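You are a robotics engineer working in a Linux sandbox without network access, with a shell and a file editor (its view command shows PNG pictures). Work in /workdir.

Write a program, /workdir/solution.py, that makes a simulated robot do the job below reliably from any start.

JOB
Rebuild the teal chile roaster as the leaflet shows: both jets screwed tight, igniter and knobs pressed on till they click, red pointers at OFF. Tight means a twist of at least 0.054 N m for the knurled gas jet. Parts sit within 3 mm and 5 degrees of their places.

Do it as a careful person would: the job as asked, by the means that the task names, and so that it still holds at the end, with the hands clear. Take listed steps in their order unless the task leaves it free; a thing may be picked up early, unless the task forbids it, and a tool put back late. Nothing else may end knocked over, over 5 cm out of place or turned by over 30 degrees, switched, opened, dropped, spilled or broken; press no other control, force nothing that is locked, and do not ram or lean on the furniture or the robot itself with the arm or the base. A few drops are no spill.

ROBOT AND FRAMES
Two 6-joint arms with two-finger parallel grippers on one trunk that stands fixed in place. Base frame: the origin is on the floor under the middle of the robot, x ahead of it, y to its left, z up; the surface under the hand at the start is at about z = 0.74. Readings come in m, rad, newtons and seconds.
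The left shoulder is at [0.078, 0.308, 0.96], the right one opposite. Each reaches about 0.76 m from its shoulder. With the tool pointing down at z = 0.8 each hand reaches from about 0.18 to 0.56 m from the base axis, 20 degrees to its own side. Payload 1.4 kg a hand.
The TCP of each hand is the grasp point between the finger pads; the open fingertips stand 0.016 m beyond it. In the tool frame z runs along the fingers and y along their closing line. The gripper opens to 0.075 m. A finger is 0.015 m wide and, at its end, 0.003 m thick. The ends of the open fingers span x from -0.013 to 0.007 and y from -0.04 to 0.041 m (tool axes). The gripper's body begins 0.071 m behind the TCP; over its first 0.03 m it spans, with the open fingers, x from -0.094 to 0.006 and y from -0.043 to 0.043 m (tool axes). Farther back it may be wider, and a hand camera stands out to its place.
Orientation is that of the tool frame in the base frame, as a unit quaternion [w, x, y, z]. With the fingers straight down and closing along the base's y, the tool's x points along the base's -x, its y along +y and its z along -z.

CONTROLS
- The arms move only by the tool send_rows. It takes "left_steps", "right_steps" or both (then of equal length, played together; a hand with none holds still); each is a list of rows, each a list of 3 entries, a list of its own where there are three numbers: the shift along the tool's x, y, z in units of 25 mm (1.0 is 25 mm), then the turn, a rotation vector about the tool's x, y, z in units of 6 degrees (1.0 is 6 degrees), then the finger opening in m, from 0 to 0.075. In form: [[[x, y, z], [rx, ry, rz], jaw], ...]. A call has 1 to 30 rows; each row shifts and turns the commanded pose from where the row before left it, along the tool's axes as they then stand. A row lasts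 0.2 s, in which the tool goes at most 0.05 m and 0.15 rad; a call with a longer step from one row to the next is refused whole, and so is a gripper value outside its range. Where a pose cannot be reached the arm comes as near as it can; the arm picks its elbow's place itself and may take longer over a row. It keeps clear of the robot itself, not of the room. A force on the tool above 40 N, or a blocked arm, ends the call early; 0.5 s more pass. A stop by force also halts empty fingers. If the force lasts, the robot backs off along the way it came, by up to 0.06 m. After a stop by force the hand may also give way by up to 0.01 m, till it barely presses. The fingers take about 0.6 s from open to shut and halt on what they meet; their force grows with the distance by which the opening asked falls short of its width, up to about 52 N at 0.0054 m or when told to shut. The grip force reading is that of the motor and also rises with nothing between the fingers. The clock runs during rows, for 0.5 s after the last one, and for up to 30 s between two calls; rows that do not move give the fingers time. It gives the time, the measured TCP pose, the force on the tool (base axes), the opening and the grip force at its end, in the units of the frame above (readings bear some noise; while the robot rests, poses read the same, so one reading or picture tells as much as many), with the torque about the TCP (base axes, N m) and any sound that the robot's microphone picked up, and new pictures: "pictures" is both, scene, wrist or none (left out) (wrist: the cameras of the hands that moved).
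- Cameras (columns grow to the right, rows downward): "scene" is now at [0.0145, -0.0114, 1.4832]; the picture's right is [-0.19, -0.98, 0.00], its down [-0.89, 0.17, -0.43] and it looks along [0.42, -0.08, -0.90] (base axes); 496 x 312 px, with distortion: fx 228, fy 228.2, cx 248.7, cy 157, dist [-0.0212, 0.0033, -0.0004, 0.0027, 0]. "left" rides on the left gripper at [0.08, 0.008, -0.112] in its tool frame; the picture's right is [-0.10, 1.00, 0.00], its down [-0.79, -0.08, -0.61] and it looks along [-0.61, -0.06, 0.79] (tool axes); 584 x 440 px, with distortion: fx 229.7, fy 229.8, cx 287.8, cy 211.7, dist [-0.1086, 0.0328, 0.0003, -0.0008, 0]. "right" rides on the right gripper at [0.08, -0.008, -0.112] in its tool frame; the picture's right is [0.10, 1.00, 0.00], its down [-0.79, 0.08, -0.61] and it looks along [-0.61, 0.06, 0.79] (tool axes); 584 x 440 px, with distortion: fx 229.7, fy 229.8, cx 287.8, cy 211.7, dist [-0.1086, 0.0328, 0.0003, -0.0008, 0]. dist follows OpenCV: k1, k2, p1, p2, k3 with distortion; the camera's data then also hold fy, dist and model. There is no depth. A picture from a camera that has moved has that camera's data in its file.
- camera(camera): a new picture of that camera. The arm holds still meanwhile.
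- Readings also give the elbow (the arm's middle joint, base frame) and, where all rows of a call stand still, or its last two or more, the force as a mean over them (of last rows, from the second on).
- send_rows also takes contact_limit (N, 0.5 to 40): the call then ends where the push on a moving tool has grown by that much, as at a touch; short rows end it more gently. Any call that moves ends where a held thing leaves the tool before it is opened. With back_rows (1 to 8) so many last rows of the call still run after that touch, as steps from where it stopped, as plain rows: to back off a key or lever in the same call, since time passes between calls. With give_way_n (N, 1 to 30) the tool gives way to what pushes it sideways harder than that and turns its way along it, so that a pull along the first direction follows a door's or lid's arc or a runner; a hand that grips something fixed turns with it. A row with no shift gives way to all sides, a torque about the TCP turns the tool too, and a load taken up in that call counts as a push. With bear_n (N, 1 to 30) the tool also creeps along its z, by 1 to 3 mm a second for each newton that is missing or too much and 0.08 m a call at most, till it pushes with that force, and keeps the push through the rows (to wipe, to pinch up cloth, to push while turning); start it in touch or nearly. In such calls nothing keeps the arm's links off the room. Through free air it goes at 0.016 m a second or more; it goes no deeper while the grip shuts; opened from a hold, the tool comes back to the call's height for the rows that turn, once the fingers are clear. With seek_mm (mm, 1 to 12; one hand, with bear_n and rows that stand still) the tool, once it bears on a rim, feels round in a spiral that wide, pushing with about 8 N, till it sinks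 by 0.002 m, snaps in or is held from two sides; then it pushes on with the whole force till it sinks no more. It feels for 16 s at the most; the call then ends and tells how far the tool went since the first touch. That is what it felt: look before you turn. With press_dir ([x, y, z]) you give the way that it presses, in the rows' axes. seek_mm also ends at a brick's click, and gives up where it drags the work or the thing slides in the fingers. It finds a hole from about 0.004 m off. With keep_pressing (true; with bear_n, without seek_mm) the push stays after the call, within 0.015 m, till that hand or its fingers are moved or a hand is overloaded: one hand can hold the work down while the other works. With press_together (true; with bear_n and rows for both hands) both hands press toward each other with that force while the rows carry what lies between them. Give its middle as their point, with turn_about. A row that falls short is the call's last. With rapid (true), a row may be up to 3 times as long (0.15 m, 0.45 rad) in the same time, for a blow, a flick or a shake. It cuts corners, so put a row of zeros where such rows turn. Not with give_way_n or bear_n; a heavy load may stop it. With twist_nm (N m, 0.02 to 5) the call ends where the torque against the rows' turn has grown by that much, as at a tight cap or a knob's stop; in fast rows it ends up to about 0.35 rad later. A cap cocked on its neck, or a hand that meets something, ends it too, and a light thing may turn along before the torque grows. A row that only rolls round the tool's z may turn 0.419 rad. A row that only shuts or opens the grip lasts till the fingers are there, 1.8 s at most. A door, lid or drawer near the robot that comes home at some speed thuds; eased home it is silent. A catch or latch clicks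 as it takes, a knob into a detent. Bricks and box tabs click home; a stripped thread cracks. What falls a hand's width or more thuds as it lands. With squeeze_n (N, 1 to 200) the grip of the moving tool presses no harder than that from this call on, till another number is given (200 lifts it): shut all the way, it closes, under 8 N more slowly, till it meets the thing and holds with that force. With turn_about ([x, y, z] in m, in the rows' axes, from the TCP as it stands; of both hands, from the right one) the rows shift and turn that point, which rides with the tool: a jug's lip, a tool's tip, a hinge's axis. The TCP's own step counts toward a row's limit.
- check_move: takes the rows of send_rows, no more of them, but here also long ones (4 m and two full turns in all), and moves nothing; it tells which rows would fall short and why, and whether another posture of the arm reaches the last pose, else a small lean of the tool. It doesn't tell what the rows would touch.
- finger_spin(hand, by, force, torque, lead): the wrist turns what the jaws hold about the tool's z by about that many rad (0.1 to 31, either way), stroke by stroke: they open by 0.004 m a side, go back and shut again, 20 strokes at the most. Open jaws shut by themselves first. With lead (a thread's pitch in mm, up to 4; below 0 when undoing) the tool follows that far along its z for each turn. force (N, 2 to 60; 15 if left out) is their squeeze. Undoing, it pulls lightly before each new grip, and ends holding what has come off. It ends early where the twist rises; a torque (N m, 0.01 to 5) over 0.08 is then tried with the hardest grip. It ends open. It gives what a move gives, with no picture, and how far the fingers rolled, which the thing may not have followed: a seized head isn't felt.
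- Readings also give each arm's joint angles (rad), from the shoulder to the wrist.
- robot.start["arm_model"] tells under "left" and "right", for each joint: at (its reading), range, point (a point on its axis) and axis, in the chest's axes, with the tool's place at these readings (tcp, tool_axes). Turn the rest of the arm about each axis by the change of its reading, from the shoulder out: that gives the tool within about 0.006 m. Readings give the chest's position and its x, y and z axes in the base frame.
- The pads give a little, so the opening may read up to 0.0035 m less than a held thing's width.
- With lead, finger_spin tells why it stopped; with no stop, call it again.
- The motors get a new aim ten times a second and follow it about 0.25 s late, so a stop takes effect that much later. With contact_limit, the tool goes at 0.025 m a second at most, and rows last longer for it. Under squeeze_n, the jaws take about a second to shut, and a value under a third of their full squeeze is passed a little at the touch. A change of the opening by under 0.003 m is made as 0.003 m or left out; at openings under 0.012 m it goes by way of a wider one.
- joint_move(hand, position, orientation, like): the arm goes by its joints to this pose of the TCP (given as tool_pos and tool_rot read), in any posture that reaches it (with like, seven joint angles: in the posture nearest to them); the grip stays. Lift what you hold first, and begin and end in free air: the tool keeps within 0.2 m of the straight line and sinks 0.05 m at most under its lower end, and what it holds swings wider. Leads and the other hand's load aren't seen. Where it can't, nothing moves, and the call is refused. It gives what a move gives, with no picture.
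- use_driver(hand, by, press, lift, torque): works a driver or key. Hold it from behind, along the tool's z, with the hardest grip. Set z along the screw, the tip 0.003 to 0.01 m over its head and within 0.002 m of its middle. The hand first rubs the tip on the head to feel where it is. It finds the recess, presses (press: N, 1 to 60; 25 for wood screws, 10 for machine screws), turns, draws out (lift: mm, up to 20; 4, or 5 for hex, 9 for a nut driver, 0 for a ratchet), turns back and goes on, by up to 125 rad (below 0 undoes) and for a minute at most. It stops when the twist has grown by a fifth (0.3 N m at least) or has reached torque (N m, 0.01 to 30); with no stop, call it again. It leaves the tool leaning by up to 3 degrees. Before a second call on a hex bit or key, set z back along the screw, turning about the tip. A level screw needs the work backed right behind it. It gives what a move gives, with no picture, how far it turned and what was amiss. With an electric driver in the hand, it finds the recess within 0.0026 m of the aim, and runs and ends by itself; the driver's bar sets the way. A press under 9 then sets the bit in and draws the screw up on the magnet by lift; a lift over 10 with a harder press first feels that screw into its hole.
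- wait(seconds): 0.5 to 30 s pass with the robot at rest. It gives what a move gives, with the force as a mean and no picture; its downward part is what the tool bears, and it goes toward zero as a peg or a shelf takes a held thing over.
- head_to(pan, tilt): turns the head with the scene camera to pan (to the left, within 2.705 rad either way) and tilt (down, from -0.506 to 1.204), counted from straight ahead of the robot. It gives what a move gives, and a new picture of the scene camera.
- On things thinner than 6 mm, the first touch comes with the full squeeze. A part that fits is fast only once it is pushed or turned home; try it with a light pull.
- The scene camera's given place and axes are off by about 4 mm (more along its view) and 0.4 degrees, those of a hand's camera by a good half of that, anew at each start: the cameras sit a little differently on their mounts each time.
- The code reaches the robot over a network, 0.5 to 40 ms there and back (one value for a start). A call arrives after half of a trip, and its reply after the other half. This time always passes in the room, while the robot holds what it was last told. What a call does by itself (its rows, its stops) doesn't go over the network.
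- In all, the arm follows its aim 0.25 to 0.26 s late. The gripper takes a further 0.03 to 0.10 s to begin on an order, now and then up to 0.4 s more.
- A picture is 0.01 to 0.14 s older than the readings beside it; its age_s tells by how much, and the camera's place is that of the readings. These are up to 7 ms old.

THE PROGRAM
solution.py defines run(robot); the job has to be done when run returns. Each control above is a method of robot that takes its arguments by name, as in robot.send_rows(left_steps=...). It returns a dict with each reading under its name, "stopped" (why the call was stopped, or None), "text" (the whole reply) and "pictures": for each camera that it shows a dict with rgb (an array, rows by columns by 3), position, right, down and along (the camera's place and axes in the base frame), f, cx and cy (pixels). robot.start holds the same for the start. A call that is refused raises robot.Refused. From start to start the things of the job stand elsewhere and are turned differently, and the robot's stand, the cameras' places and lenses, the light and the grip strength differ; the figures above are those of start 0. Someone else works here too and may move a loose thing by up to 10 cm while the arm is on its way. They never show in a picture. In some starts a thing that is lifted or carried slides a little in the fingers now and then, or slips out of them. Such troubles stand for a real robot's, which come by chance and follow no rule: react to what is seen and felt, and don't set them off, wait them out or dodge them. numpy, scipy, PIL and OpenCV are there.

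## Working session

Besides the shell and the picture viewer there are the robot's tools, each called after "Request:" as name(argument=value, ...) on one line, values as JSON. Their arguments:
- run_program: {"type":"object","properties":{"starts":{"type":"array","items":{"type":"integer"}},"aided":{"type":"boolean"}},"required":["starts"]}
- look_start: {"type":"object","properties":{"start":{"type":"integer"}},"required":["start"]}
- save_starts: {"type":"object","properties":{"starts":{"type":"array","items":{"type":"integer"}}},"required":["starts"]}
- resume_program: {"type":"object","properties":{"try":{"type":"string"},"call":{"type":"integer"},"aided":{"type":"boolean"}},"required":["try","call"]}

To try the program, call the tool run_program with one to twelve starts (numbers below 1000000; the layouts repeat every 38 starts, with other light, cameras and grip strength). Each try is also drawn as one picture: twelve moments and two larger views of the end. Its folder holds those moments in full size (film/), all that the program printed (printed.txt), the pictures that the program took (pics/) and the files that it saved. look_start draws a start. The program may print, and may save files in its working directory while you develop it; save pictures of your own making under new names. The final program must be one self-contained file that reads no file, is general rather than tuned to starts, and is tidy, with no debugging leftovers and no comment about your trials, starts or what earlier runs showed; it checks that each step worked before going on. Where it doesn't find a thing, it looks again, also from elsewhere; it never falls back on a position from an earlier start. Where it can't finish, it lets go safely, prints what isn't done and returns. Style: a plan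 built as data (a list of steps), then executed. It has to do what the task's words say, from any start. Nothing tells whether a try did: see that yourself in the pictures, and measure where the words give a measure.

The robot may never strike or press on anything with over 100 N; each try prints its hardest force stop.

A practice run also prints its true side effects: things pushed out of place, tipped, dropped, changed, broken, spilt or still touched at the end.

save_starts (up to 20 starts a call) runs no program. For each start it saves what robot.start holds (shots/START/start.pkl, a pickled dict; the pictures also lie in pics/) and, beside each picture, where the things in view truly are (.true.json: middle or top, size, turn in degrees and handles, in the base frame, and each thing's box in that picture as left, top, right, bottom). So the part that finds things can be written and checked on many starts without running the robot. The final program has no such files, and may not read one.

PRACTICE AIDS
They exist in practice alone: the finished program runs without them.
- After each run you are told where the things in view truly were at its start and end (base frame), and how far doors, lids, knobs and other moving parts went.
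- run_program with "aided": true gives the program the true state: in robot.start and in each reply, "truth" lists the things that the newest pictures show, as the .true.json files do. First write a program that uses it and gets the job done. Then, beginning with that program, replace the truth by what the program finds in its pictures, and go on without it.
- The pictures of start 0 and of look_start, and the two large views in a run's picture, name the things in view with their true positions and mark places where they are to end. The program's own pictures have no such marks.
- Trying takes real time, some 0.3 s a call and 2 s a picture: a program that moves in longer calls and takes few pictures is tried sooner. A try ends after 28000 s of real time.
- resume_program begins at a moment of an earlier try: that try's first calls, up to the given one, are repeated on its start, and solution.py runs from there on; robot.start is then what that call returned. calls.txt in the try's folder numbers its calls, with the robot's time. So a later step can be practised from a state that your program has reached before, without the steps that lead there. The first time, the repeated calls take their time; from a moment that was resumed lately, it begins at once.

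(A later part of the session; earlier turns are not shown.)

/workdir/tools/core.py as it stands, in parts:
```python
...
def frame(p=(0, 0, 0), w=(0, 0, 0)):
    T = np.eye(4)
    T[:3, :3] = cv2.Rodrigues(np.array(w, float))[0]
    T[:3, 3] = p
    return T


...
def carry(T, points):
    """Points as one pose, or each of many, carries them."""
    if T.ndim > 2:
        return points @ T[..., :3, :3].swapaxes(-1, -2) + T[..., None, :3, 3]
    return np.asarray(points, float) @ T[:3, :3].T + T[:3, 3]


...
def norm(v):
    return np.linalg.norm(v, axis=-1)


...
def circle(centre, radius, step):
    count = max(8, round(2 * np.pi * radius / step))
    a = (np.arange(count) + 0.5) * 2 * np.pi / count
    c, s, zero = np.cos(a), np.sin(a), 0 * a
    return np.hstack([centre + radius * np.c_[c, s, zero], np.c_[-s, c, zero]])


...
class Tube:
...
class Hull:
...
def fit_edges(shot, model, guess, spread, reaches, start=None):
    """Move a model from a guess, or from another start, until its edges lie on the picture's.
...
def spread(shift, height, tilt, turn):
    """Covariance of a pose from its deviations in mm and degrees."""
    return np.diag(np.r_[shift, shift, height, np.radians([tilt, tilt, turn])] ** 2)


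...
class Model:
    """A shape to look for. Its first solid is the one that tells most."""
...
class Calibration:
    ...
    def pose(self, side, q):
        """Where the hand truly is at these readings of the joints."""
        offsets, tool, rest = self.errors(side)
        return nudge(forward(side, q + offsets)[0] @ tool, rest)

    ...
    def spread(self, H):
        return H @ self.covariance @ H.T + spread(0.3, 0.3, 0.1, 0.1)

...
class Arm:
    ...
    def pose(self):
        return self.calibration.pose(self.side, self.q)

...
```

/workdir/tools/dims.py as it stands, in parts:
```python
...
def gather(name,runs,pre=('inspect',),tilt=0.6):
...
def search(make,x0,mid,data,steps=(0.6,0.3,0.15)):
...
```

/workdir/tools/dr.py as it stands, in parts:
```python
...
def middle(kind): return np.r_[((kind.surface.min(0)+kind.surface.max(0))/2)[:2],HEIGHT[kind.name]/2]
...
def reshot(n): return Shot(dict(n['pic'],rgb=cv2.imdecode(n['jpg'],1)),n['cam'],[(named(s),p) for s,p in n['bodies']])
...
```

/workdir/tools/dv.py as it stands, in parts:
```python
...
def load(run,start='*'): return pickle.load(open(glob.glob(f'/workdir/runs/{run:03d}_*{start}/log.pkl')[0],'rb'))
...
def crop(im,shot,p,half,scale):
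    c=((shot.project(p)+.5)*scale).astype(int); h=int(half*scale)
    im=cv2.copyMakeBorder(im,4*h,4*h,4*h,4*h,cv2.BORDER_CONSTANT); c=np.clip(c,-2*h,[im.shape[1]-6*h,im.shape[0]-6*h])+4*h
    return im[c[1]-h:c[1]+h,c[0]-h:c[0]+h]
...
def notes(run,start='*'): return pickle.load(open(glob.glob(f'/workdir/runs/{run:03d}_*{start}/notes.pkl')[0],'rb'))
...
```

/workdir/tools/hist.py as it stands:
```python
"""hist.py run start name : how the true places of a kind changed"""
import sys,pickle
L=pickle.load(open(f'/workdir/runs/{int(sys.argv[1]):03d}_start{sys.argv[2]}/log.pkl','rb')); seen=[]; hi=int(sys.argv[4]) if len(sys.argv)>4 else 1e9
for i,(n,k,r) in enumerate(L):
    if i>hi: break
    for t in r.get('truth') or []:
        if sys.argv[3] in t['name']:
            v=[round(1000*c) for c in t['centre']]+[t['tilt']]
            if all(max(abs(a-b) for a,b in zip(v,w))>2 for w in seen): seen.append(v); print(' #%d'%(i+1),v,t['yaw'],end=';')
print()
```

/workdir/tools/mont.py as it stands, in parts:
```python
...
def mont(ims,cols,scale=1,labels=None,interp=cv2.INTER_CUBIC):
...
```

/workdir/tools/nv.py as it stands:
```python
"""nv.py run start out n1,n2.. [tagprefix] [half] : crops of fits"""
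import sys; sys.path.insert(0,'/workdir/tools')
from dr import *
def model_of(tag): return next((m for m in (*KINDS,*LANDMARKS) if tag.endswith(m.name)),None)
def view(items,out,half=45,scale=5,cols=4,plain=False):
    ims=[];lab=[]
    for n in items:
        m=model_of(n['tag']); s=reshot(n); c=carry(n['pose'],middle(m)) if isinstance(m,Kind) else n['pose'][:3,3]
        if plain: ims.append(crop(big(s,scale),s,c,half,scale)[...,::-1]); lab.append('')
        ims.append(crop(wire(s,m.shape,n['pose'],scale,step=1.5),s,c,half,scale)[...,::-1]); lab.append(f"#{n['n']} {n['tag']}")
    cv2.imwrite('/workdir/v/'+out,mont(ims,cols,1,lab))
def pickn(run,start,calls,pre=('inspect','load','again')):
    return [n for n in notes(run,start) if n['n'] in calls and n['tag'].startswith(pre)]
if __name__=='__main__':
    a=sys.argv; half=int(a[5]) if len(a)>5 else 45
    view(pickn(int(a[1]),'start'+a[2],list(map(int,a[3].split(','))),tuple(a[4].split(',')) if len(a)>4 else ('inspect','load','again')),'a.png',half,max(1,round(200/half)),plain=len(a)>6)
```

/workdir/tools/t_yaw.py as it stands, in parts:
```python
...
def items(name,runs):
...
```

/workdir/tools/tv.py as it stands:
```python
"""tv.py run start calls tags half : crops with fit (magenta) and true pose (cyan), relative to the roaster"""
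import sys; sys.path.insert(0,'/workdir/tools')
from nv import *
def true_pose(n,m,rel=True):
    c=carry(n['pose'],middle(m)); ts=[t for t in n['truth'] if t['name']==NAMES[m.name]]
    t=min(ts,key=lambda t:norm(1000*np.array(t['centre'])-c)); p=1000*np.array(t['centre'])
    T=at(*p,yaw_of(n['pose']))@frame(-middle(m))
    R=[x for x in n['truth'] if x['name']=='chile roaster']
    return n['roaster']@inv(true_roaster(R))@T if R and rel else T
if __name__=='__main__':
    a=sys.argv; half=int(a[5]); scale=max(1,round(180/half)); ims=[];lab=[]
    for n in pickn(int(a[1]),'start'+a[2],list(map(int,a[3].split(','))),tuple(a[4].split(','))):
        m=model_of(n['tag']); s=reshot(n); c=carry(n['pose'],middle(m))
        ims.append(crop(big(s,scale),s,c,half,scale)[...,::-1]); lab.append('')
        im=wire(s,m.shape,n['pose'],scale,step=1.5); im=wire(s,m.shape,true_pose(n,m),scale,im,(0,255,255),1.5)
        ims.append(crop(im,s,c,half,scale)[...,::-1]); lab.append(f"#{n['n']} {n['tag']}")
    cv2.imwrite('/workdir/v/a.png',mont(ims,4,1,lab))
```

```bash
cd /workdir; grep -E "gas jet|rake|route|TROUBLE" runs/046_start27/log.txt | sed -n 34,75p | sed 's/  */ /g' | cut -c1-170; cat > /tmp/a.py <<'EOF'
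import sys; sys.path.insert(0,'/workdir/tools')
from nv import *
ims=[];lab=[]
for st,calls in ((32,(95,109,245,257)),(27,(67,81,230,340,343)),(23,(87,244,247,250,280,283))):
    N=notes(46,'start%d'%st); done=set()
    for n in N:
        if n['n'] in calls and n['tag'].endswith('gas jet') and n['n'] not in done:
            done.add(n['n']); s=reshot(n); c=carry(n['pose'],middle(JET))
            t=min([t for t in n['truth'] if 'jet' in t['name']],key=lambda t:norm(1000*np.array(t['centre'])-c))
            ims.append(crop(big(s,8),s,c,20,8)[...,::-1]); lab.append(f"{st}#{n['n']} t{t['tilt']} d{norm(c-s.eye):.0f}")
cv2.imwrite('/workdir/v/a.png',mont(ims,5,1,lab))
EOF
python /tmp/a.py
```

```text
#237 t442 again gas jet (387.5 -159.2 769.4 | yaw -46.2 tilt 89.9) s0.01 n44 | err [ 15. -35. 22.4] tilt 142
#240 t445 stock gas jet (377.1 -129.5 740.0 | yaw -0.0 tilt 0.0) s0.88 n25 1.88 | err [-0.9 0.5 1. ] tilt 142
#240 t445 stock gas jet (377.1 -129.4 740.0 | yaw 0.0 tilt 0.0) s0.88 n25 0.88 | err [-0.9 0.5 1. ] tilt 142
#240 t445 stock gas jet (377.1 -129.4 740.0 | yaw -0.0 tilt 0.0) s0.88 n25 0.88 | err [-0.9 0.6 1. ] tilt 142
#240 t445 stock gas jet (382.4 -134.0 747.3 | yaw 139.2 tilt 90.0) s0.67 n27 0.67 | err [-1.6 1.2 0.3] tilt 142
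#240 t445 stock gas jet (375.9 -122.9 747.3 | yaw -74.2 tilt 90.0) s0.47 n32 0.47 | err [ 0. -0.6 0.3] tilt 142
#240 t445 stock gas jet (483.6 -16.8 740.0 | yaw -0.0 tilt 0.0) s0.67 n21 1.42 | err [105.6 113.2 1. ] tilt 142
#240 t445 stock gas jet (371.6 -129.8 747.3 | yaw -12.4 tilt 90.0) s0.52 n31 0.52 | err [ 1.4 -1.5 0.3] tilt 142
#240 t445 stock gas jet (372.0 -132.3 747.3 | yaw 16.6 tilt 90.0) s0.53 n32 0.53 | err [ 1.7 -0.1 0.3] tilt 142
#240 t445 route 0.15 right (377.1 -129.5 740.0 | yaw -0.0 tilt 0.0) (378.6 -129.5 759.5 | yaw 0.0 tilt 0.0)
#243 t454 again gas jet (379.7 -128.8 738.5 | yaw -0.1 tilt 12.0) s0.71 n41 | err [ 0.2 0.5 -0.6] tilt 142
#251 t472 load gas jet (355.4 24.6 819.3 | yaw 147.6 tilt 0.5) s0.51 n19 (-2.5 0.2 -0.5 | -0.1 -0.4 0.0) | err [-3.5 1.6 1.3] rel [-2.3 0.1 1.3] true [ -2.9 -21.4 18. ] t
#310 t590 load gas jet (363.5 21.2 818.8 | yaw 148.0 tilt 0.5) s0.38 n24 (3.7 0.2 0.8 | 0.0 0.3 -0.1) | err [-0.5 0.2 0.8] rel [ 0.7 -1.2 0.8] true [ 2.1 -23.2 18. ] tilt
#340 t650 inspect gas jet (370.5 21.4 804.8 | yaw 147.8 tilt 1.0) s0.76 n37 | err [-1.5 1.5 5.8] rel [-0.4 0.2 5.8] true [ 10.2 -23.9 -1. ] tilt 142
#343 t656 inspect gas jet (371.7 20.1 801.4 | yaw 147.9 tilt 0.9) s0.50 n46 | err [-0.3 0.2 2.4] rel [ 0.9 -1.2 2.4] true [ 10.2 -23.9 -1. ] tilt 142
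#343 t656 TROUBLE the gas jet does not sit right
#345 t659 route 4.12 left (371.7 20.1 801.4 | yaw 147.9 tilt 0.9) (371.7 20.0 821.4 | yaw -56.2 tilt 5.8)
#349 t670 again gas jet (372.3 21.8 799.3 | yaw 147.9 tilt 0.0) s0.68 n30 | err [0.3 1.8 0.3] rel [1.5 0.4 0.3] true [ 10.2 -23.9 -1. ] tilt 142
#358 t688 load gas jet (358.1 19.3 820.8 | yaw 57.9 tilt 0.6) s0.44 n34 (-4.5 0.6 -1.0 | 0.0 -0.2 -0.0) | err [-1.9 -0.7 -1.2] rel [-0.4 -2.1 -1.2] true [ -1.8 -24.3 22. 
#372 t714 inspect gas jet (356.2 23.9 802.9 | yaw 58.2 tilt 0.9) s0.21 n46 | err [-24.8 -1.9 3.9] rel [-23.4 -4.4 3.9] true [ 18.9 -17.6 -1. ] tilt 90
#375 t720 inspect gas jet (360.7 15.3 803.0 | yaw 58.3 tilt 1.3) s0.36 n43 | err [-20.2 -10.9 3.9] rel [-18.6 -13.4 3.9] true [ 18.9 -17.6 -1. ] tilt 90
#375 t720 TROUBLE the gas jet is not on its seat
#380 t726 stock gas jet (388.6 27.4 806.6 | yaw -177.9 tilt 90.0) s0.82 n33 1.71 | err [-0.4 1.1 -0.4] rel [ 0.8 -0.9 -0.4] true [ 18.9 -17.6 -1. ] tilt 90
#380 t726 stock gas jet (382.3 27.6 799.3 | yaw -0.0 tilt 0.0) s0.65 n19 0.65 | err [1.3 1.6 0.3] rel [ 2.4 -0.2 0.3] true [ 18.9 -17.6 -1. ] tilt 90
#380 t726 stock gas jet (382.1 27.7 799.3 | yaw -0.0 tilt 0.0) s0.65 n19 0.65 | err [1.1 1.7 0.3] rel [ 2.3 -0.2 0.3] true [ 18.9 -17.6 -1. ] tilt 90
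#380 t726 stock gas jet (382.2 27.7 799.3 | yaw -0.0 tilt 0.0) s0.65 n19 0.65 | err [1.2 1.7 0.3] rel [ 2.3 -0.2 0.3] true [ 18.9 -17.6 -1. ] tilt 90
#380 t726 stock gas jet (378.4 17.9 806.6 | yaw 43.9 tilt 90.0) s0.68 n30 0.68 | err [ 3.2 -2.5 -0.4] rel [ 4.5 -4.3 -0.4] true [ 18.9 -17.6 -1. ] tilt 90
#380 t726 stock gas jet (383.2 22.3 799.3 | yaw -0.0 tilt 0.0) s0.60 n19 0.60 | err [ 2.2 -3.7 0.3] rel [ 3.5 -5.6 0.3] true [ 18.9 -17.6 -1. ] tilt 90
#380 t726 stock gas jet (387.9 21.7 806.6 | yaw 151.0 tilt 90.0) s0.49 n37 0.49 | err [-0.1 -0.4 -0.4] rel [ 1.1 -2.3 -0.4] true [ 18.9 -17.6 -1. ] tilt 90
#380 t726 stock gas jet (377.4 26.9 806.6 | yaw 5.2 tilt 90.0) s0.67 n31 0.67 | err [ 4.4 1.6 -0.4] rel [ 5.6 -0.2 -0.4] true [ 18.9 -17.6 -1. ] tilt 90
#380 t726 route 251.11 left (388.6 27.4 806.6 | yaw -177.9 tilt 90.0) (386.1 30.5 818.7 | yaw 114.9 tilt 18.0)
#380 t726 rake 3.24 (384.5 29.2 822.6 | yaw 0.0 tilt 0.0) (-1.1 30.0 0.0 | yaw 0.0 tilt 0.0)
#383 t735 again gas jet (387.5 28.4 806.6 | yaw -173.9 tilt 90.0) s0.65 n51 | err [-1.5 1.6 -0.4] rel [-0.2 -0.5 -0.4] true [ 18.9 -17.6 -1. ] tilt 90
#393 t754 again gas jet (382.6 61.9 806.6 | yaw -170.6 tilt 90.0) s0.75 n51 | err [-1.3 1.6 -0.4] rel [ 0.2 -0.6 -0.4] true [12.8 15.2 -1. ] tilt 90
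#393 t754 route 375.64 left (382.6 61.9 806.6 | yaw -170.6 tilt 90.0) (378.7 58.0 818.4 | yaw -170.6 tilt 15.0)
#393 t754 rake 4.00 (384.9 60.2 822.6 | yaw 0.0 tilt 0.0) (3.3 -19.7 0.0 | yaw 0.0 tilt 0.0)
#396 t761 again gas jet (382.2 61.0 806.6 | yaw -171.5 tilt 90.0) s0.75 n52 | err [-1.7 0.8 -0.4] rel [-0.2 -1.2 -0.4] true [12.8 15.2 -1. ] tilt 90
#403 t772 again gas jet (380.7 47.3 806.6 | yaw -167.8 tilt 90.0) s0.47 n50 | err [-1.1 1.6 -0.4] rel [ 0.3 -0.3 -0.4] true [11.3 0.2 -1. ] tilt 90
#403 t772 route 135.57 left (380.7 47.3 806.6 | yaw -167.8 tilt 90.0) (377.4 46.6 819.0 | yaw 12.2 tilt 5.0)
#403 t772 rake 4.70 (377.3 44.5 822.6 | yaw 0.0 tilt 0.0) (2.7 -12.7 0.0 | yaw 0.0 tilt 0.0)
#406 t779 again gas jet (380.4 47.8 806.5 | yaw -166.0 tilt 90.0) s0.49 n46 | err [-1.4 1.9 -0.5] rel [-0. -0.1 -0.5] true [11.3 0.2 -1. ] tilt 90
#412 t789 again gas jet (382.9 33.3 806.6 | yaw -172.1 tilt 90.0) s0.51 n48 | err [-2. 1.2 -0.4] rel [-0.7 -0.8 -0.4] true [ 14.8 -12.7 -1. ] tilt 90
```

View /workdir/v/a.png

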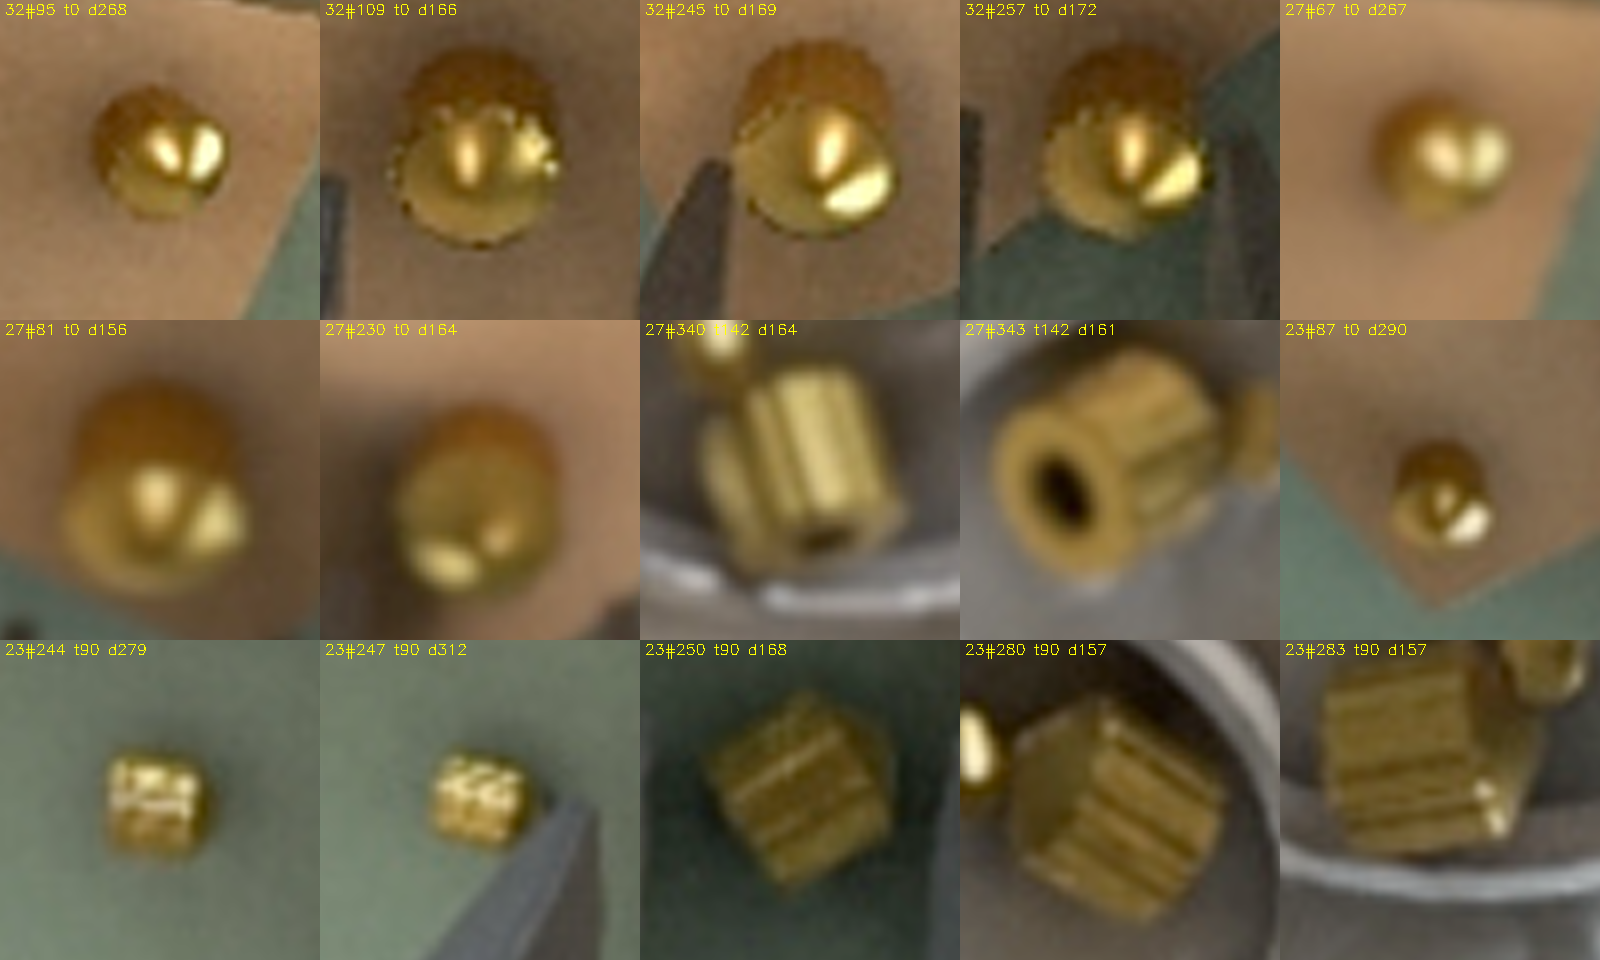

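```bash
cd /workdir; cat > tools/drops.py <<'EOF'
import sys,glob,re,pickle
import numpy as np
NAMES={'jet':'knurled gas jet','igniter':'spark igniter','burner':'burner body','large flame ring':'large flame ring','large flame cover':'large flame cover','small flame ring':'small flame ring','small flame cover':'small flame cover','support':'pan support','knob':'gas knob','screen':'roasting screen'}
for run in map(int,sys.argv[1:]):
  for d in sorted(glob.glob(f'/workdir/runs/{run:03d}_start*')):
    try: T=open(d+'/log.txt').read().split('\n'); L=pickle.load(open(d+'/log.pkl','rb'))
    except Exception: continue
    cur=''; out=[]; npick=0
    for l in T:
        if '=====' in l: cur=l.split('=====')[1].split('real')[0]
        if ' gripped ' in l: npick+=1; g=int(l.split()[0][1:])
        if 'left the tool' in l and '**' in l:
            n=int(l.split()[0][1:]); name=next((v for k,v in NAMES.items() if k in cur and (k!='jet' or 'burner' not in cur) and (k!='support' or 'screen' not in cur)),None)
            side='left' if 'left hand' in l else 'right'
            try: p=np.array(L[n-1][2][side+'_tool_pos'])*1000
            except Exception: continue
            before=[t for (_,_,r) in L[:n-1] for t in (r.get('truth') or []) if t['name']==name]
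            res=None
            for (_,_,r) in L[n:n+40]:
                ts=[t for t in r.get('truth') or [] if t['name']==name and all(np.linalg.norm(np.subtract(t['centre'],b['centre']))>0.002 for b in before[-40:])]
                if ts: res=ts[0]; break
            out.append(f"#{n}(+{n-g}) {name} at {p.round().astype(int).tolist()} -> "+(f"{(np.array(res['centre'])*1000).round().astype(int).tolist()} t{res['tilt']}" if res else '?'))
    print(d.split('/')[-1],npick,'picks',*out,sep='\n    ' if out else ' ')
EOF
python tools/drops.py 36 37 38 39 40 41 42 43 44 45 46 | grep -v "picks$" | cut -c1-150; python tools/drops.py 46 | grep -c "picks$"
```

```text
038_start23
    22
    #126(+1) large flame ring at [693, 216, 804] -> [698, 257, 765] t2
038_start31
    22
    #863(+1) roasting screen at [629, -387, 804] -> [631, -303, 758] t0
    #864(+2) roasting screen at [628, -387, 803] -> [633, -304, 770] t6
038_start7
    17
    #243(+2) large flame cover at [434, 185, 893] -> [485, 272, 759] t11
039_start23
    8
    #137(+1) pan support at [494, -401, 813] -> [525, -397, 761] t69
    #447(+2) roasting screen at [623, -472, 948] -> [677, -461, 758] t0
044_start19
    26
    #558(+2) burner body at [535, 102, 922] -> [555, 106, 761] t0
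    #683(+2) small flame cover at [571, 304, 893] -> [574, 319, 753] t0
    #1243(+9) roasting screen at [340, -74, 878] -> [414, -191, 771] t11
    #1274(+3) roasting screen at [370, -67, 930] -> [298, -192, 758] t0
044_start8
    23
    #444(+2) large flame ring at [719, 380, 871] -> [708, 425, 753] t0
    #887(+14) roasting screen at [329, -95, 897] -> [498, -245, 799] t19
046_start19
    29
    #826(+2) pan support at [494, -315, 912] -> [533, -456, 744] t90
12
```

```bash
cd /workdir; grep -l "left the tool" runs/0[3-4]*/log.txt | wc -l; grep -c "left the tool" runs/04[0-6]*/log.txt | grep -v ":0"; grep -E "no longer in the hand|thud" runs/04[0-6]*/log.txt | cut -c1-150; ls runs | sed 's/_start/ /' | awk '$1>=36{a[$1]=a[$1]" "$2} END{for(k in a) print k":"a[k]}' | sort
```

```text
12
runs/044_start19/log.txt:8
runs/044_start8/log.txt:4
runs/046_start19/log.txt:2
runs/046_start10/log.txt:#1226 t2272    ** send_rows heard: thud
runs/046_start10/log.txt:#1467 t2579    ** send_rows heard: thud
runs/046_start27/log.txt:#1231 t2264    ** send_rows heard: thud
036: 2
037: 0 1 10 11 20 32 34 9
038: 0 13 2 22 23 3 31 5 7 9
039: 0 13 23 26 3 9
040: 3
041: 0
042: 26
043: 14 25 28 36 9
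044: 15 16 18 19 21 8
045: 0 19 22 23 5 8
046: 0 10 11 12 19 22 23 27 29 32 33 8
047: 0 12 27 32
048: 0 12 27
```

```bash
cd /workdir; python tools/lg.py 46 32 0 | cut -c1-700; python tools/hist.py 46 32 "small flame ring"; python tools/hist.py 46 32 "large flame ring"; python tools/lg.py 46 32 1 575 700 | cut -c1-200
```

```text
##### 046_start32
#0 t0 get_bearings:
#14 t33 bring_roaster: #54BLK #55BLK
#91 t152 survey_parts:
#105 t190 left gas jet: R1 l.75 d1.7 i.95 i.83 [0. -0.4 -0.6] 3.51 -0.16 T[0.6 -0.2 0. ] 0 SCREW 1089/0.19
#241 t429 right gas jet: R103 R102 R102 R102 R101 R102 R101 R102 R101 R104 R101 R102 !!#376[the gas jet does not get nearer to its seat] R101 R102 !!#396[something is in the fingers' way] R101 R15 l.30 d4.0 d3.6 d3.7 !!#450[GIVEN UP Overtime()]
#452 t853 stand_back: l.59 d-0.3
#465 t879 in the igniter: R1072 !!#468[no finger gets behind the igniter] R395 !!#473[no finger gets behind the igniter] R427 !!#478[no finger gets behind the igniter] R432 !!#483[no finger gets behind the igniter] R395 !!#488[no finger gets behind the igniter] R379 !!#493[no finger gets behind the igniter] !!#493[GIVEN UP Trouble('no finger gets behind the igniter')]
#493 t947 stand_back:
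#494 t960 over the jets: L16 l.58 d0.1 i.70 i.58 [-0.3 -1.4 -0.4] 0.15 0.88 T[-0.6 -0.9 0.5] 0
#526 t1022 large flame ring: L30 l.38 d3.6 d4.6 d4.9 d5.1 d4.6 d5.3 d4.7 l.59 d2.0 i.84 i.92 [10.7 1.9 3. ] 4.76 -0.19 T[11. 2.5 4. ] 5 !!#614[the large flame ring does not sit right] L1 l.82 d-0.5 i.85 i.94 [0.9 0.1 -0.4] 0.37 -0.08 T[0.5 -0.1 0. ] 0
#643 t1252 large flame cover: L0 l.84 d-1.2 i.80 i.85 [-0.3 -0.3 -0.6] 0.29 -0.01 T[-0.4 0. 0. ] 0
#671 t1306 small flame ring: L5 !!#679[something is in the fingers' way] L632 !!#684[the small flame ring lies where no hand can take it] L590 !!#689[the small flame ring lies where no hand can take it] L561 !!#694[the small flame ring lies where no hand can take it] L664 !!#699[the small flame ring lies where no hand can take it] L758 !!#704[the small flame ring lies where no hand can take it] !!#704[GIVEN UP Trouble('the small flame ring lies where no hand can ]
#704 t1357 stand_back:
#705 t1362 small flame cover: L0 l.82 d-1.0 i.77 i.79 [-2.3 -0.5 -2.5] 0.79 0.14 WRONG-False[-2.5 -0.7 -1. ] 0 !!#737[the small flame cover does not sit right] L0 !!#748[something is in the fingers' way] R7 !!#775[the fingers did not close on the part] L1 !!#796[the small flame cover is not where it was] R2 !!#821[the small flame cover is not where it was] R202 !!#823[the small flame cover lies where no hand can take it] !!#823[GIVEN UP Trouble('the small flame cover lies where no hand can]
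#823 t1627 stand_back:
#824 t1631 left pan support: R30 via #837OOR l.64 d1.2 L0 l.84 d0.4 i.92 i.98 [0.6 0.9 -1.1] 0.58 0.53 T[-0.2 -0.8 -0.5] 0
#893 t1773 right pan support: R2 l.94 d17.2 d17.0 d17.1 d1.0 i.96 i.96 [0.3 -1. -1.7] 0.59 0.59 T[-1.3 -0.2 -0.5] 0
#952 t1896 left pan support: R6 l.67 d7.8 i.88 i.95 [0.3 -0.2 1.3] 1.22 0.11 T[1.2 -0.8 -0.5] 0
#984 t1956 right pan support: R0 #997OOR l.70 d1.9 i.87 i.82 [1. 0.8 -0.4] 0.75 -0.42 T[1.3 1.6 -0.5] 0
#1022 t2025 the left knob: L27 l.83 d2.4 i.79 i.83 [-0.3 -0.4 1. ] 1.27 -0.58 T[2.8 -0.4 0. ] 0 PRESS 20N
#1069 t2103 the right knob: L28 l.63 d15.0 d15.1 d2.0 i.85 i.85 [0. 0. 1.] 0.74 -0.95 T[1.5 1.7 0. ] 0 PRESS 20N
#1137 t2225 on the supports: R7 !!#1141[the roasting screen is not where it was] R10 l.69 l.72 l.63 l.61 d0.0 i.69 i.57 [1.7 -2.2 0.8] 0.49 0.38 WRONG-False[2.6 -0.2 -0.5] 0 !!#1185[the roasting screen does not sit right] R0 l.52 !!#1198[the roasting screen has turned in the fingers] l.41 !!#1203[the roasting screen has turned in the fingers] l.37 l.79 !!#1212[the roasting screen has turned in the fingers] l.43 !!#1218[the roasting screen has turned in the fingers] !!#1218[GIVEN UP Trouble('the roasting screen has turned in the finger]
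#1218 t2390 stand_back: l.37 l.80 !!#1225[the roasting screen has turned in the fingers] l.50 !!#1230[the roasting screen has turned in the fingers] l.48 !!#1235[the roasting screen has turned in the fingers] l.37 l.77 !!#1244[the roasting screen has turned in the fingers] l.44 l.58 l.24 l.39 !!#1260[the roaster is not where it was] !!#1262[no view of the place can be reached] !!#1262[STUCK Trouble('no view of the place can be reached')] END t2496 real 2410 cpu 256
 #1 [391, 395, 750, 10] -7.0;
 #1 [700, 423, 753, 0] -176.0; #534 [706, 423, 766, 8] 179.0; #535 [349, 47, 849, 10] -128.0; #536 [349, 49, 845, 10] -128.0; #538 [351, 51, 842, 9] -129.0; #541 [351, 52, 840, 6] -130.0; #543 [351, 52, 838, 2] -130.0; #545 [351, 52, 834, 4] -130.0; #556 [347, 48, 837, 5] -130.0; #563 [349, 50, 841, 3] -130.0; #566 [348, 54, 838, 4] -130.0; #572 [352, 49, 840, 4] -130.0; #573 [352, 49, 836, 4] -130.0; #589 [346, 50, 840, 5] -130.0; #594 [348, 50, 834, 3] -131.0; #597 [350, 49, 847, 3] -130.0; #600 [355, 51, 840, 2] -133.0; #604 [355, 52, 835, 1] -133.0; #605 [356, 52, 835, 5] -133.0; #623 [359, 56, 835, 5] -126.0; #624 [360, 55, 851, 5] -126.0; #625 [352, 48, 853, 1] -170.0; #626 [352, 48, 850, 1] -170.0; #628 [346, 48, 840, 0] -174.0; #633 [346, 48, 832, 0] -174.0;
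##### 046_start32
#575 poised (0.3 -1.0 10.2 | 0.2 0.0 0.1) [ 0.9 -2.2] w18.2 bend 1.21
#579 lowered (0.8 -1.3 4.6 | 0.7 -0.3 -0.4) 4.64 w18.2 bend 1.22
#584 poised (3.5 -1.0 9.6 | 0.1 0.1 -0.1) [ 2.3 -0.3] w18.2 bend 1.21
#587 lowered (2.1 -0.1 5.3 | 0.3 -0.2 -0.3) 5.35 w18.2 bend 1.23
#592 poised (-1.3 0.3 10.6 | 0.0 0.1 0.1) [-2.3 0.3] w18.2 bend 1.22
#595 lowered (-1.9 -0.8 4.8 | -0.2 -0.2 -0.3) 4.77 w18.2 bend 1.24
#599 load large flame ring s0.59 n270 (6.1 0.9 -3.0 | -1.3 5.7 -2.9) | err [-10.1 -0.5 1.5] rel [-9.4 -3.8 1.5] true [ 4.9 2.3 39. ] tilt 4
#601 poised (0.3 0.4 10.5 | 0.1 0.0 0.0) [0. 0.] w18.2 bend 1.23
#605 lowered (0.3 -2.2 2.0 | -0.5 -0.1 -0.1) 2.05 w18.2 bend 1.24
#611 inspect large flame ring s0.84 n245 | err [-0.6 3.6 -1.9] rel [ 0.5 -0.9 -1.9] true [11. 2.5 28. ] tilt 5
#614 inspect large flame ring s0.92 n251 | err [-0.8 4. -1.1] rel [ 0.3 -0.4 -1.1] true [11. 2.5 28. ] tilt 5
#614 confirm [10.7 1.9 3. ] 4.76 -0.19
#614 verdict False False [11. 2.5 4. ] 5
#614 TROUBLE the large flame ring does not sit right
#616 route 0.71 left (354.6 55.8 827.0 | yaw 52.4 tilt 4.8) (320.4 86.0 850.3 | yaw -11.1 tilt 4.8)
#619 again large flame ring s0.86 n275 | err [-0.8 3.9 -0.4] rel [ 0.2 -0.5 -0.4] true [11. 2.5 28. ] tilt 5
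#623 gripped 20.40 19.20 (0.2 -0.5 1.0 | -0.4 -0.0 -0.1)
#627 load large flame ring s0.82 n282 (-5.8 0.0 0.3 | 0.2 0.6 -2.9) | err [-0.8 4.5 0.5] rel [0.2 0.2 0.5] true [ 6.4 -0.9 43. ] tilt 1
#631 poised (1.4 -0.2 10.2 | -0.1 -0.1 0.3) [0. 0.] w20.4 bend 1.46
#634 lowered (0.1 0.4 -0.6 | 0.4 -0.2 -0.2) -0.57 w20.4 bend 1.48
#640 inspect large flame ring s0.85 n205 | err [-0.5 5. 0. ] rel [0.5 0.6 0. ] true [ 0.5 -0.1 24. ] tilt 0
#643 inspect large flame ring s0.94 n163 | err [-0.5 4.5 -0.4] rel [ 0.4 0.2 -0.4] true [ 0.5 -0.1 24. ] tilt 0
#643 confirm [ 0.9 0.1 -0.4] 0.37 -0.08
#643 verdict True True [ 0.5 -0.1 0. ] 0
#643 ===== seat_part set on the large flame cover real 1185 cpu 136
#643 route 0.00 left (496.8 423.4 746.0 | yaw 0.2 tilt 0.0) (451.8 421.8 765.0 | yaw 0.0 tilt 0.0)
#646 again large flame cover s0.69 n332 | err [-0.2 7.5 -0.4] tilt 0
#651 gripped 30.00 30.20 (2.2 1.2 1.4 | 0.3 -0.4 -0.1)
#655 load large flame cover s0.84 n289 (-5.5 -0.4 1.8 | 1.0 0.5 2.7) | err [ 0.6 5.1 -0.7] rel [ 1.5 0.2 -0.7] true [-2.7 -8.7 50. ] tilt 2
#659 poised (0.2 1.3 10.5 | 0.1 0.0 -0.1) [0. 0.] w30.0 bend 1.41
#662 lowered (-1.1 -0.1 -1.2 | -0.3 -0.0 0.0) -1.23 w30.0 bend 1.44
#668 inspect large flame cover s0.80 n273 | err [-0.1 4.1 -1.1] rel [ 0.6 -0.6 -1.1] true [-0.5 0. 32. ] tilt 0
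#671 inspect large flame cover s0.85 n287 | err [-0.5 4.2 -0.6] rel [ 0.1 -0.3 -0.6] true [-0.5 0. 32. ] tilt 0
#671 confirm [-0.3 -0.3 -0.6] 0.29 -0.01
#671 verdict True True [-0.4 0. 0. ] 0
#671 ===== seat_part set on the small flame ring real 1227 cpu 140
#671 route 4.85 left (389.3 402.4 738.3 | yaw -0.1 tilt 3.4) (391.5 402.3 758.6 | yaw 54.6 tilt 4.2)
#674 again small flame ring s0.75 n116 | err [ 1.8 5.8 -6.7] tilt 10
#679 TROUBLE something is in the fingers' way
#684 again small flame cover s1.00 n45 | err [-0.8 9. -0.1] tilt 0
#684 again gas knob s0.92 n80 | err [-0.9 7.7 0.1] tilt 0 dyaw 1.4
#684 again gas knob s0.89 n77 | err [-0.7 7.7 -0. ] tilt 0 dyaw 1.6
#684 route 631.59 left (394.1 402.9 733.1 | yaw -0.3 tilt 13.2) (395.3 400.7 753.8 | yaw -108.5 tilt 7.4)
#684 TROUBLE the small flame ring lies where no hand can take it
#689 again small flame cover s1.00 n44 | err [-0.6 8.3 -0.1] tilt 0
#689 again gas knob s0.87 n81 | err [-0.7 7.6 0. ] tilt 0 dyaw -0.0
#689 again gas knob s0.83 n76 | err [-0.9 7.2 -0. ] tilt 0 dyaw 0.8
#689 route 590.31 left (394.7 402.3 733.1 | yaw -0.3 tilt 13.4) (395.5 400.3 753.9 | yaw -112.5 tilt 6.5)
#689 TROUBLE the small flame ring lies where no hand can take it
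#694 again small flame cover s1.00 n47 | err [-0.6 8.1 -0.1] tilt 0
#694 again gas knob s0.89 n81 | err [-0.4 7.2 0.1] tilt 0 dyaw 1.4
#694 again gas knob s0.92 n78 | err [-0.4 6.8 -0.1] tilt 0 dyaw -0.2
#694 route 560.80 left (394.5 402.1 733.4 | yaw -0.3 tilt 12.6) (395.7 400.2 754.2 | yaw -98.6 tilt 6.8)
#694 TROUBLE the small flame ring lies where no hand can take it
#699 again small flame cover s1.00 n47 | err [-0.7 8.4 -0.1] tilt 0
#699 again gas knob s0.88 n84 | err [-0.5 7.5 0.1] tilt 0 dyaw 1.2
#699 again gas knob s0.89 n77 | err [-0.6 7.3 -0.1] tilt 0 dyaw 0.9
#699 route 664.02 left (394.5 402.2 732.7 | yaw -0.3 tilt 11.8) (396.1 400.3 753.4 | yaw -87.2 tilt 7.9)
#699 TROUBLE the small flame ring lies where no hand can take it
```

```bash
cd /workdir; cat > /tmp/a.py <<'EOF'
import sys; sys.path.insert(0,'/workdir/tools')
from dims import *
D=gather('gas jet',[46,45]); print(len(D)); d=D[::max(1,len(D)//24)][:24]
mid=np.array([0,0,8.])
def cone(r0,z0,r1,z1): return Hull(BRASS,np.vstack([circle((0,0,z0),r0,2*np.pi*r0/12)[:,:3],circle((0,0,z1),r1,2*np.pi*r1/12)[:,:3]]))
def make0(r,z0,z1,r2,z2): return [Tube(BRASS,r,z0,z1),Tube(BRASS,r2,z1,z2)]
def make(r,z0,z1,r1,r2,z2): return [Tube(BRASS,r,z0,z1),cone(r1,z1,r2,z2)]
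if sys.argv[1]=='0':
    search(make0,[7.6,-0.5,11.5,3.1,15.8],mid,d,steps=(0.3,))
    import time
    for r in (46,):
        pass
else: search(make,[7.6,-0.5,11.5,7.2,1.5,16],mid,d,steps=(0.6,0.3))
EOF
python /tmp/a.py 0 > /tmp/o0 & python /tmp/a.py 1 > /tmp/o1; wait; cat /tmp/o0 /tmp/o1
```

```text
42
from [7.6, -0.5, 11.5, 3.1, 15.8] 0.594 depth 0.0+-0.4 tilt 1.7 max 3.9 score 0.86 min 0.62
to   [7.6, -0.2, 10.9, 3.1, 15.8] 0.606 depth -0.2+-0.4 tilt 1.7 max 4.2 score 0.86 min 0.60
42
from [7.6, -0.5, 11.5, 7.2, 1.5, 16.0] 0.547 depth -0.2+-0.4 tilt 1.7 max 4.3 score 0.82 min 0.51
to   [7.6, 0.7, 12.1, 7.8, 0.9, 14.2] 0.619 depth -0.3+-0.5 tilt 2.2 max 4.6 score 0.86 min 0.68
```

```bash
cd /workdir; cat > /tmp/b.py <<'EOF'
import sys; sys.path.insert(0,'/workdir/tools')
from dims import *
def cone(r0,z0,r1,z1): return Hull(BRASS,np.vstack([circle((0,0,z0),r0,2*np.pi*r0/12)[:,:3],circle((0,0,z1),r1,2*np.pi*r1/12)[:,:3]]))
shape=[Tube(BRASS,7.6,0,11.8),cone(7.4,11.8,2,15.4),Tube(BLACK,3,-0.1,0)] if sys.argv[1]=='1' else JET.shape
m=Model('j',shape)
items=[]
for r in (46,):
  for f in sorted(glob.glob(f'/workdir/runs/{r:03d}_start*/notes.pkl')):
    k=0
    for n in pickle.load(open(f,'rb')):
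        if n['tag'] in('again gas jet','inspect gas jet'):
            c=carry(n['pose'],(0,0,7)); ts=[t for t in n['truth'] if 'jet' in t['name']]
            if not ts: continue
            t=min(ts,key=lambda t:norm(1000*np.array(t['centre'])-c))
            if norm(1000*np.array(t['centre'])-c)>7: continue
            if t['tilt']<5:
                k+=1
                if k>1: continue
            items.append((f.split('/')[-2][4:],n,t,c))
for st,n,t,c in items:
    s=reshot(n); s.bodies=[b for b in s.bodies if b[0] is not JET.shape]; c=np.r_[c[:2],1000*t['centre'][2]-(1 if t['tilt']<5 else 0)]; out=[]
    for tilt in (0,90,142,180):
        best=(0,0)
        for yaw in range(0,360,30) if tilt%180 else (0,):
            T=at(*c,yaw)@frame(w=(0,np.radians(tilt),0))@at(0,0,-7)
            lever=np.eye(6); lever[:3,3:]=np.cross(np.eye(3),T[:3,3]-c).T
            f=fit_edges(s,m,T,lever@spread(3,1,1,12)@lever.T,(6,4,3,2,2))
            best=max(best,(f.score,np.degrees(np.arctan2(f.pose[1,2],f.pose[0,2]))))
        out.append('%d: %.2f/%4.0f'%(tilt,*best))
    print(st,n['n'],'true',t['tilt'],t['yaw'],'d%.0f'%norm(c-s.eye),'|',*out,flush=True)
EOF
python /tmp/b.py 0 > /tmp/o0 & python /tmp/b.py 1 > /tmp/o1; wait; paste <(cut -c1-95 /tmp/o0) <(cut -d'|' -f2 /tmp/o1)
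```

```text
start0 100 true 0 -90.0 d165 | 0: 0.86/ 150 90: 0.60/  53 142: 0.80/  60 180: 0.79/ -28	 0: 0.82/-156 90: 0.70/-121 142: 0.73/  59 180: 0.59/ -24
start10 126 true 0 -40.0 d156 | 0: 0.84/  60 90: 0.78/ -34 142: 0.84/ -36 180: 0.81/ -97	 0: 0.83/  57 90: 0.79/ 144 142: 0.65/ -35 180: 0.59/ -98
start11 139 true 0 -38.0 d159 | 0: 0.80/  51 90: 0.80/ -32 142: 0.82/ -34 180: 0.72/-127	 0: 0.83/  48 90: 0.78/ 144 142: 0.52/ 118 180: 0.59/-121
start12 148 true 0 -26.0 d163 | 0: 0.81/  49 90: 0.79/ 146 142: 0.88/ -39 180: 0.76/-101	 0: 0.80/  44 90: 0.68/ 153 142: 0.61/ -38 180: 0.63/ -97
start19 104 true 0 -89.0 d165 | 0: 0.87/ -16 90: 0.74/ -56 142: 0.78/ 123 180: 0.91/  99	 0: 0.93/ -80 90: 0.75/-119 142: 0.61/ -92 180: 0.71/ 180
start22 107 true 0 -90.0 d165 | 0: 0.89/-101 90: 0.59/ -84 142: 0.83/ 103 180: 0.86/ 124	 0: 0.93/ -55 90: 0.67/ -89 142: 0.64/ 102 180: 0.68/ 117
start23 101 true 0 -87.0 d168 | 0: 0.86/ -63 90: 0.66/ -93 142: 0.72/  89 180: 0.86/ 167	 0: 0.85/ -36 90: 0.72/ -91 142: 0.60/  87 180: 0.61/ 158
start23 250 true 90 -84.0 d169 | 0: 0.80/  59 90: 0.75/   5 142: 0.74/-177 180: 0.86/-131	 0: 0.78/  22 90: 0.83/   7 142: 0.62/-176 180: 0.61/-118
start23 283 true 90 -97.0 d159 | 0: 0.51/  -7 90: 0.69/ 162 142: 0.86/  87 180: 0.46/ 134	 0: 0.60/ 138 90: 0.74/ -27 142: 0.53/  88 180: 0.31/ 134
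start23 288 true 90 -97.0 d169 | 0: 0.53/  45 90: 0.70/  98 142: 0.81/  57 180: 0.52/  63	 0: 0.63/  -8 90: 0.85/ 171 142: 0.60/ -86 180: 0.32/ 156
start23 397 true 90 116.0 d159 | 0: 0.58/  28 90: 0.69/  32 142: 0.77/ -57 180: 0.67/-144	 0: 0.58/   5 90: 0.80/  35 142: 0.58/ 120 180: 0.42/-159
start23 400 true 90 116.0 d161 | 0: 0.54/  -8 90: 0.74/  11 142: 0.75/ -66 180: 0.49/ 112	 0: 0.51/ -43 90: 0.81/-169 142: 0.59/  87 180: 0.36/ 120
start23 405 true 90 116.0 d168 | 0: 0.76/-160 90: 0.83/ -62 142: 0.85/ -62 180: 0.78/  27	 0: 0.79/-165 90: 0.86/  28 142: 0.80/ -62 180: 0.56/   5
start23 419 true 90 116.0 d176 | 0: 0.75/ 102 90: 0.73/  39 142: 0.85/ -32 180: 0.75/ -82	 0: 0.73/ 102 90: 0.71/-173 142: 0.65/-156 180: 0.51/ -75
start27 81 true 0 -90.0 d157 | 0: 0.53/-142 90: 0.68/-154 142: 0.75/  32 180: 0.67/  95	 0: 0.59/ -72 90: 0.67/ 173 142: 0.57/ -32 180: 0.45/  88
start27 243 true 142 110.0 d167 | 0: 0.57/ 156 90: 0.69/ 168 142: 0.84/ -21 180: 0.60/  62	 0: 0.55/-104 90: 0.82/ 167 142: 0.58/ 152 180: 0.38/  66
start27 340 true 142 -103.0 d169 | 0: 0.53/-154 90: 0.77/ -35 142: 0.75/ 149 180: 0.68/-118	 0: 0.51/-146 90: 0.76/ 145 142: 0.59/ 148 180: 0.58/-107
start27 343 true 142 -103.0 d163 | 0: 0.39/ 154 90: 0.76/  39 142: 0.78/ 174 180: 0.48/ 153	 0: 0.61/ 164 90: 0.65/-145 142: 0.65/-173 180: 0.54/ 100
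start27 349 true 142 -103.0 d162 | 0: 0.46/  63 90: 0.67/ 143 142: 0.78/ 166 180: 0.61/-179	 0: 0.52/  62 90: 0.66/ -52 142: 0.69/ 123 180: 0.55/-121
start27 383 true 90 101.0 d160 | 0: 0.70/  92 90: 0.70/   5 142: 0.85/  -1 180: 0.72/ -66	 0: 0.77/  94 90: 0.86/-177 142: 0.71/   2 180: 0.61/ -39
start27 393 true 90 96.0 d160 | 0: 0.66/  72 90: 0.74/-172 142: 0.80/   4 180: 0.66/ -91	 0: 0.77/  66 90: 0.75/-168 142: 0.62/   6 180: 0.53/ -99
start27 396 true 90 96.0 d154 | 0: 0.71/ 120 90: 0.75/-172 142: 0.88/-170 180: 0.71/ -63	 0: 0.71/  94 90: 0.77/-172 142: 0.70/-172 180: 0.54/ -49
start27 403 true 90 51.0 d160 | 0: 0.55/ 100 90: 0.73/ 143 142: 0.85/ -12 180: 0.56/ -69	 0: 0.52/  50 90: 0.78/ 143 142: 0.67/ -23 180: 0.38/ -69
start27 406 true 90 51.0 d158 | 0: 0.46/ 173 90: 0.64/ -59 142: 0.81/ -28 180: 0.50/ -13	 0: 0.47/-118 90: 0.78/ 148 142: 0.62/ -29 180: 0.35/  20
start27 412 true 90 49.0 d164 | 0: 0.55/ 123 90: 0.70/ -28 142: 0.96/ -15 180: 0.52/ -38	 0: 0.53/-131 90: 0.78/ 147 142: 0.69/ -30 180: 0.34/ -58
start27 415 true 90 49.0 d157 | 0: 0.65/  48 90: 0.72/ 148 142: 0.89/ -21 180: 0.63/-108	 0: 0.58/  22 90: 0.81/ 144 142: 0.61/ -14 180: 0.41/-119
start27 422 true 90 46.0 d164 | 0: 0.52/-163 90: 0.74/ -37 142: 0.87/ -22 180: 0.43/ -10	 0: 0.47/-120 90: 0.91/ 130 142: 0.70/ -23 180: 0.29/  51
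start27 425 true 90 46.0 d156 | 0: 0.46/  58 90: 0.67/ 133 142: 0.82/ 103 180: 0.48/  -5	 0: 0.49/  51 90: 0.82/ 133 142: 0.62/ -29 180: 0.30/   8
start27 433 true 90 44.0 d162 | 0: 0.52/  77 90: 0.75/ 142 142: 0.83/ -26 180: 0.50/ -83	 0: 0.48/-105 90: 0.77/ 135 142: 0.63/ -35 180: 0.33/ -87
start29 102 true 0 -90.0 d173 | 0: 0.83/  81 90: 0.67/-176 142: 0.74/  24 180: 0.72/ -14	 0: 0.83/ -98 90: 0.80/-176 142: 0.74/-176 180: 0.54/ -55
start32 109 true 0 -90.0 d167 | 0: 0.85/-145 90: 0.74/ 178 142: 0.78/   1 180: 0.86/  23	 0: 0.89/ -91 90: 0.77/ 116 142: 0.70/  -4 180: 0.58/  29
start32 415 true 90 94.0 d160 | 0: 0.71/ -83 90: 0.89/  18 142: 0.89/   5 180: 0.61/ -33	 0: 0.84/-146 90: 0.93/-162 142: 0.81/ 130 180: 0.61/ -12
start33 77 true 0 -87.0 d163 | 0: 0.98/ 120 90: 0.59/ 177 142: 0.93/   4 180: 0.66/ -35	 0: 0.85/-166 90: 0.77/-150 142: 0.76/   4 180: 0.49/ -13
start8 99 true 0 -90.0 d166 | 0: 0.93/ -67 90: 0.72/ -57 142: 0.85/ 130 180: 0.93/  95	 0: 0.91/ -55 90: 0.75/ -43 142: 0.66/ -89 180: 0.70/ 154
```

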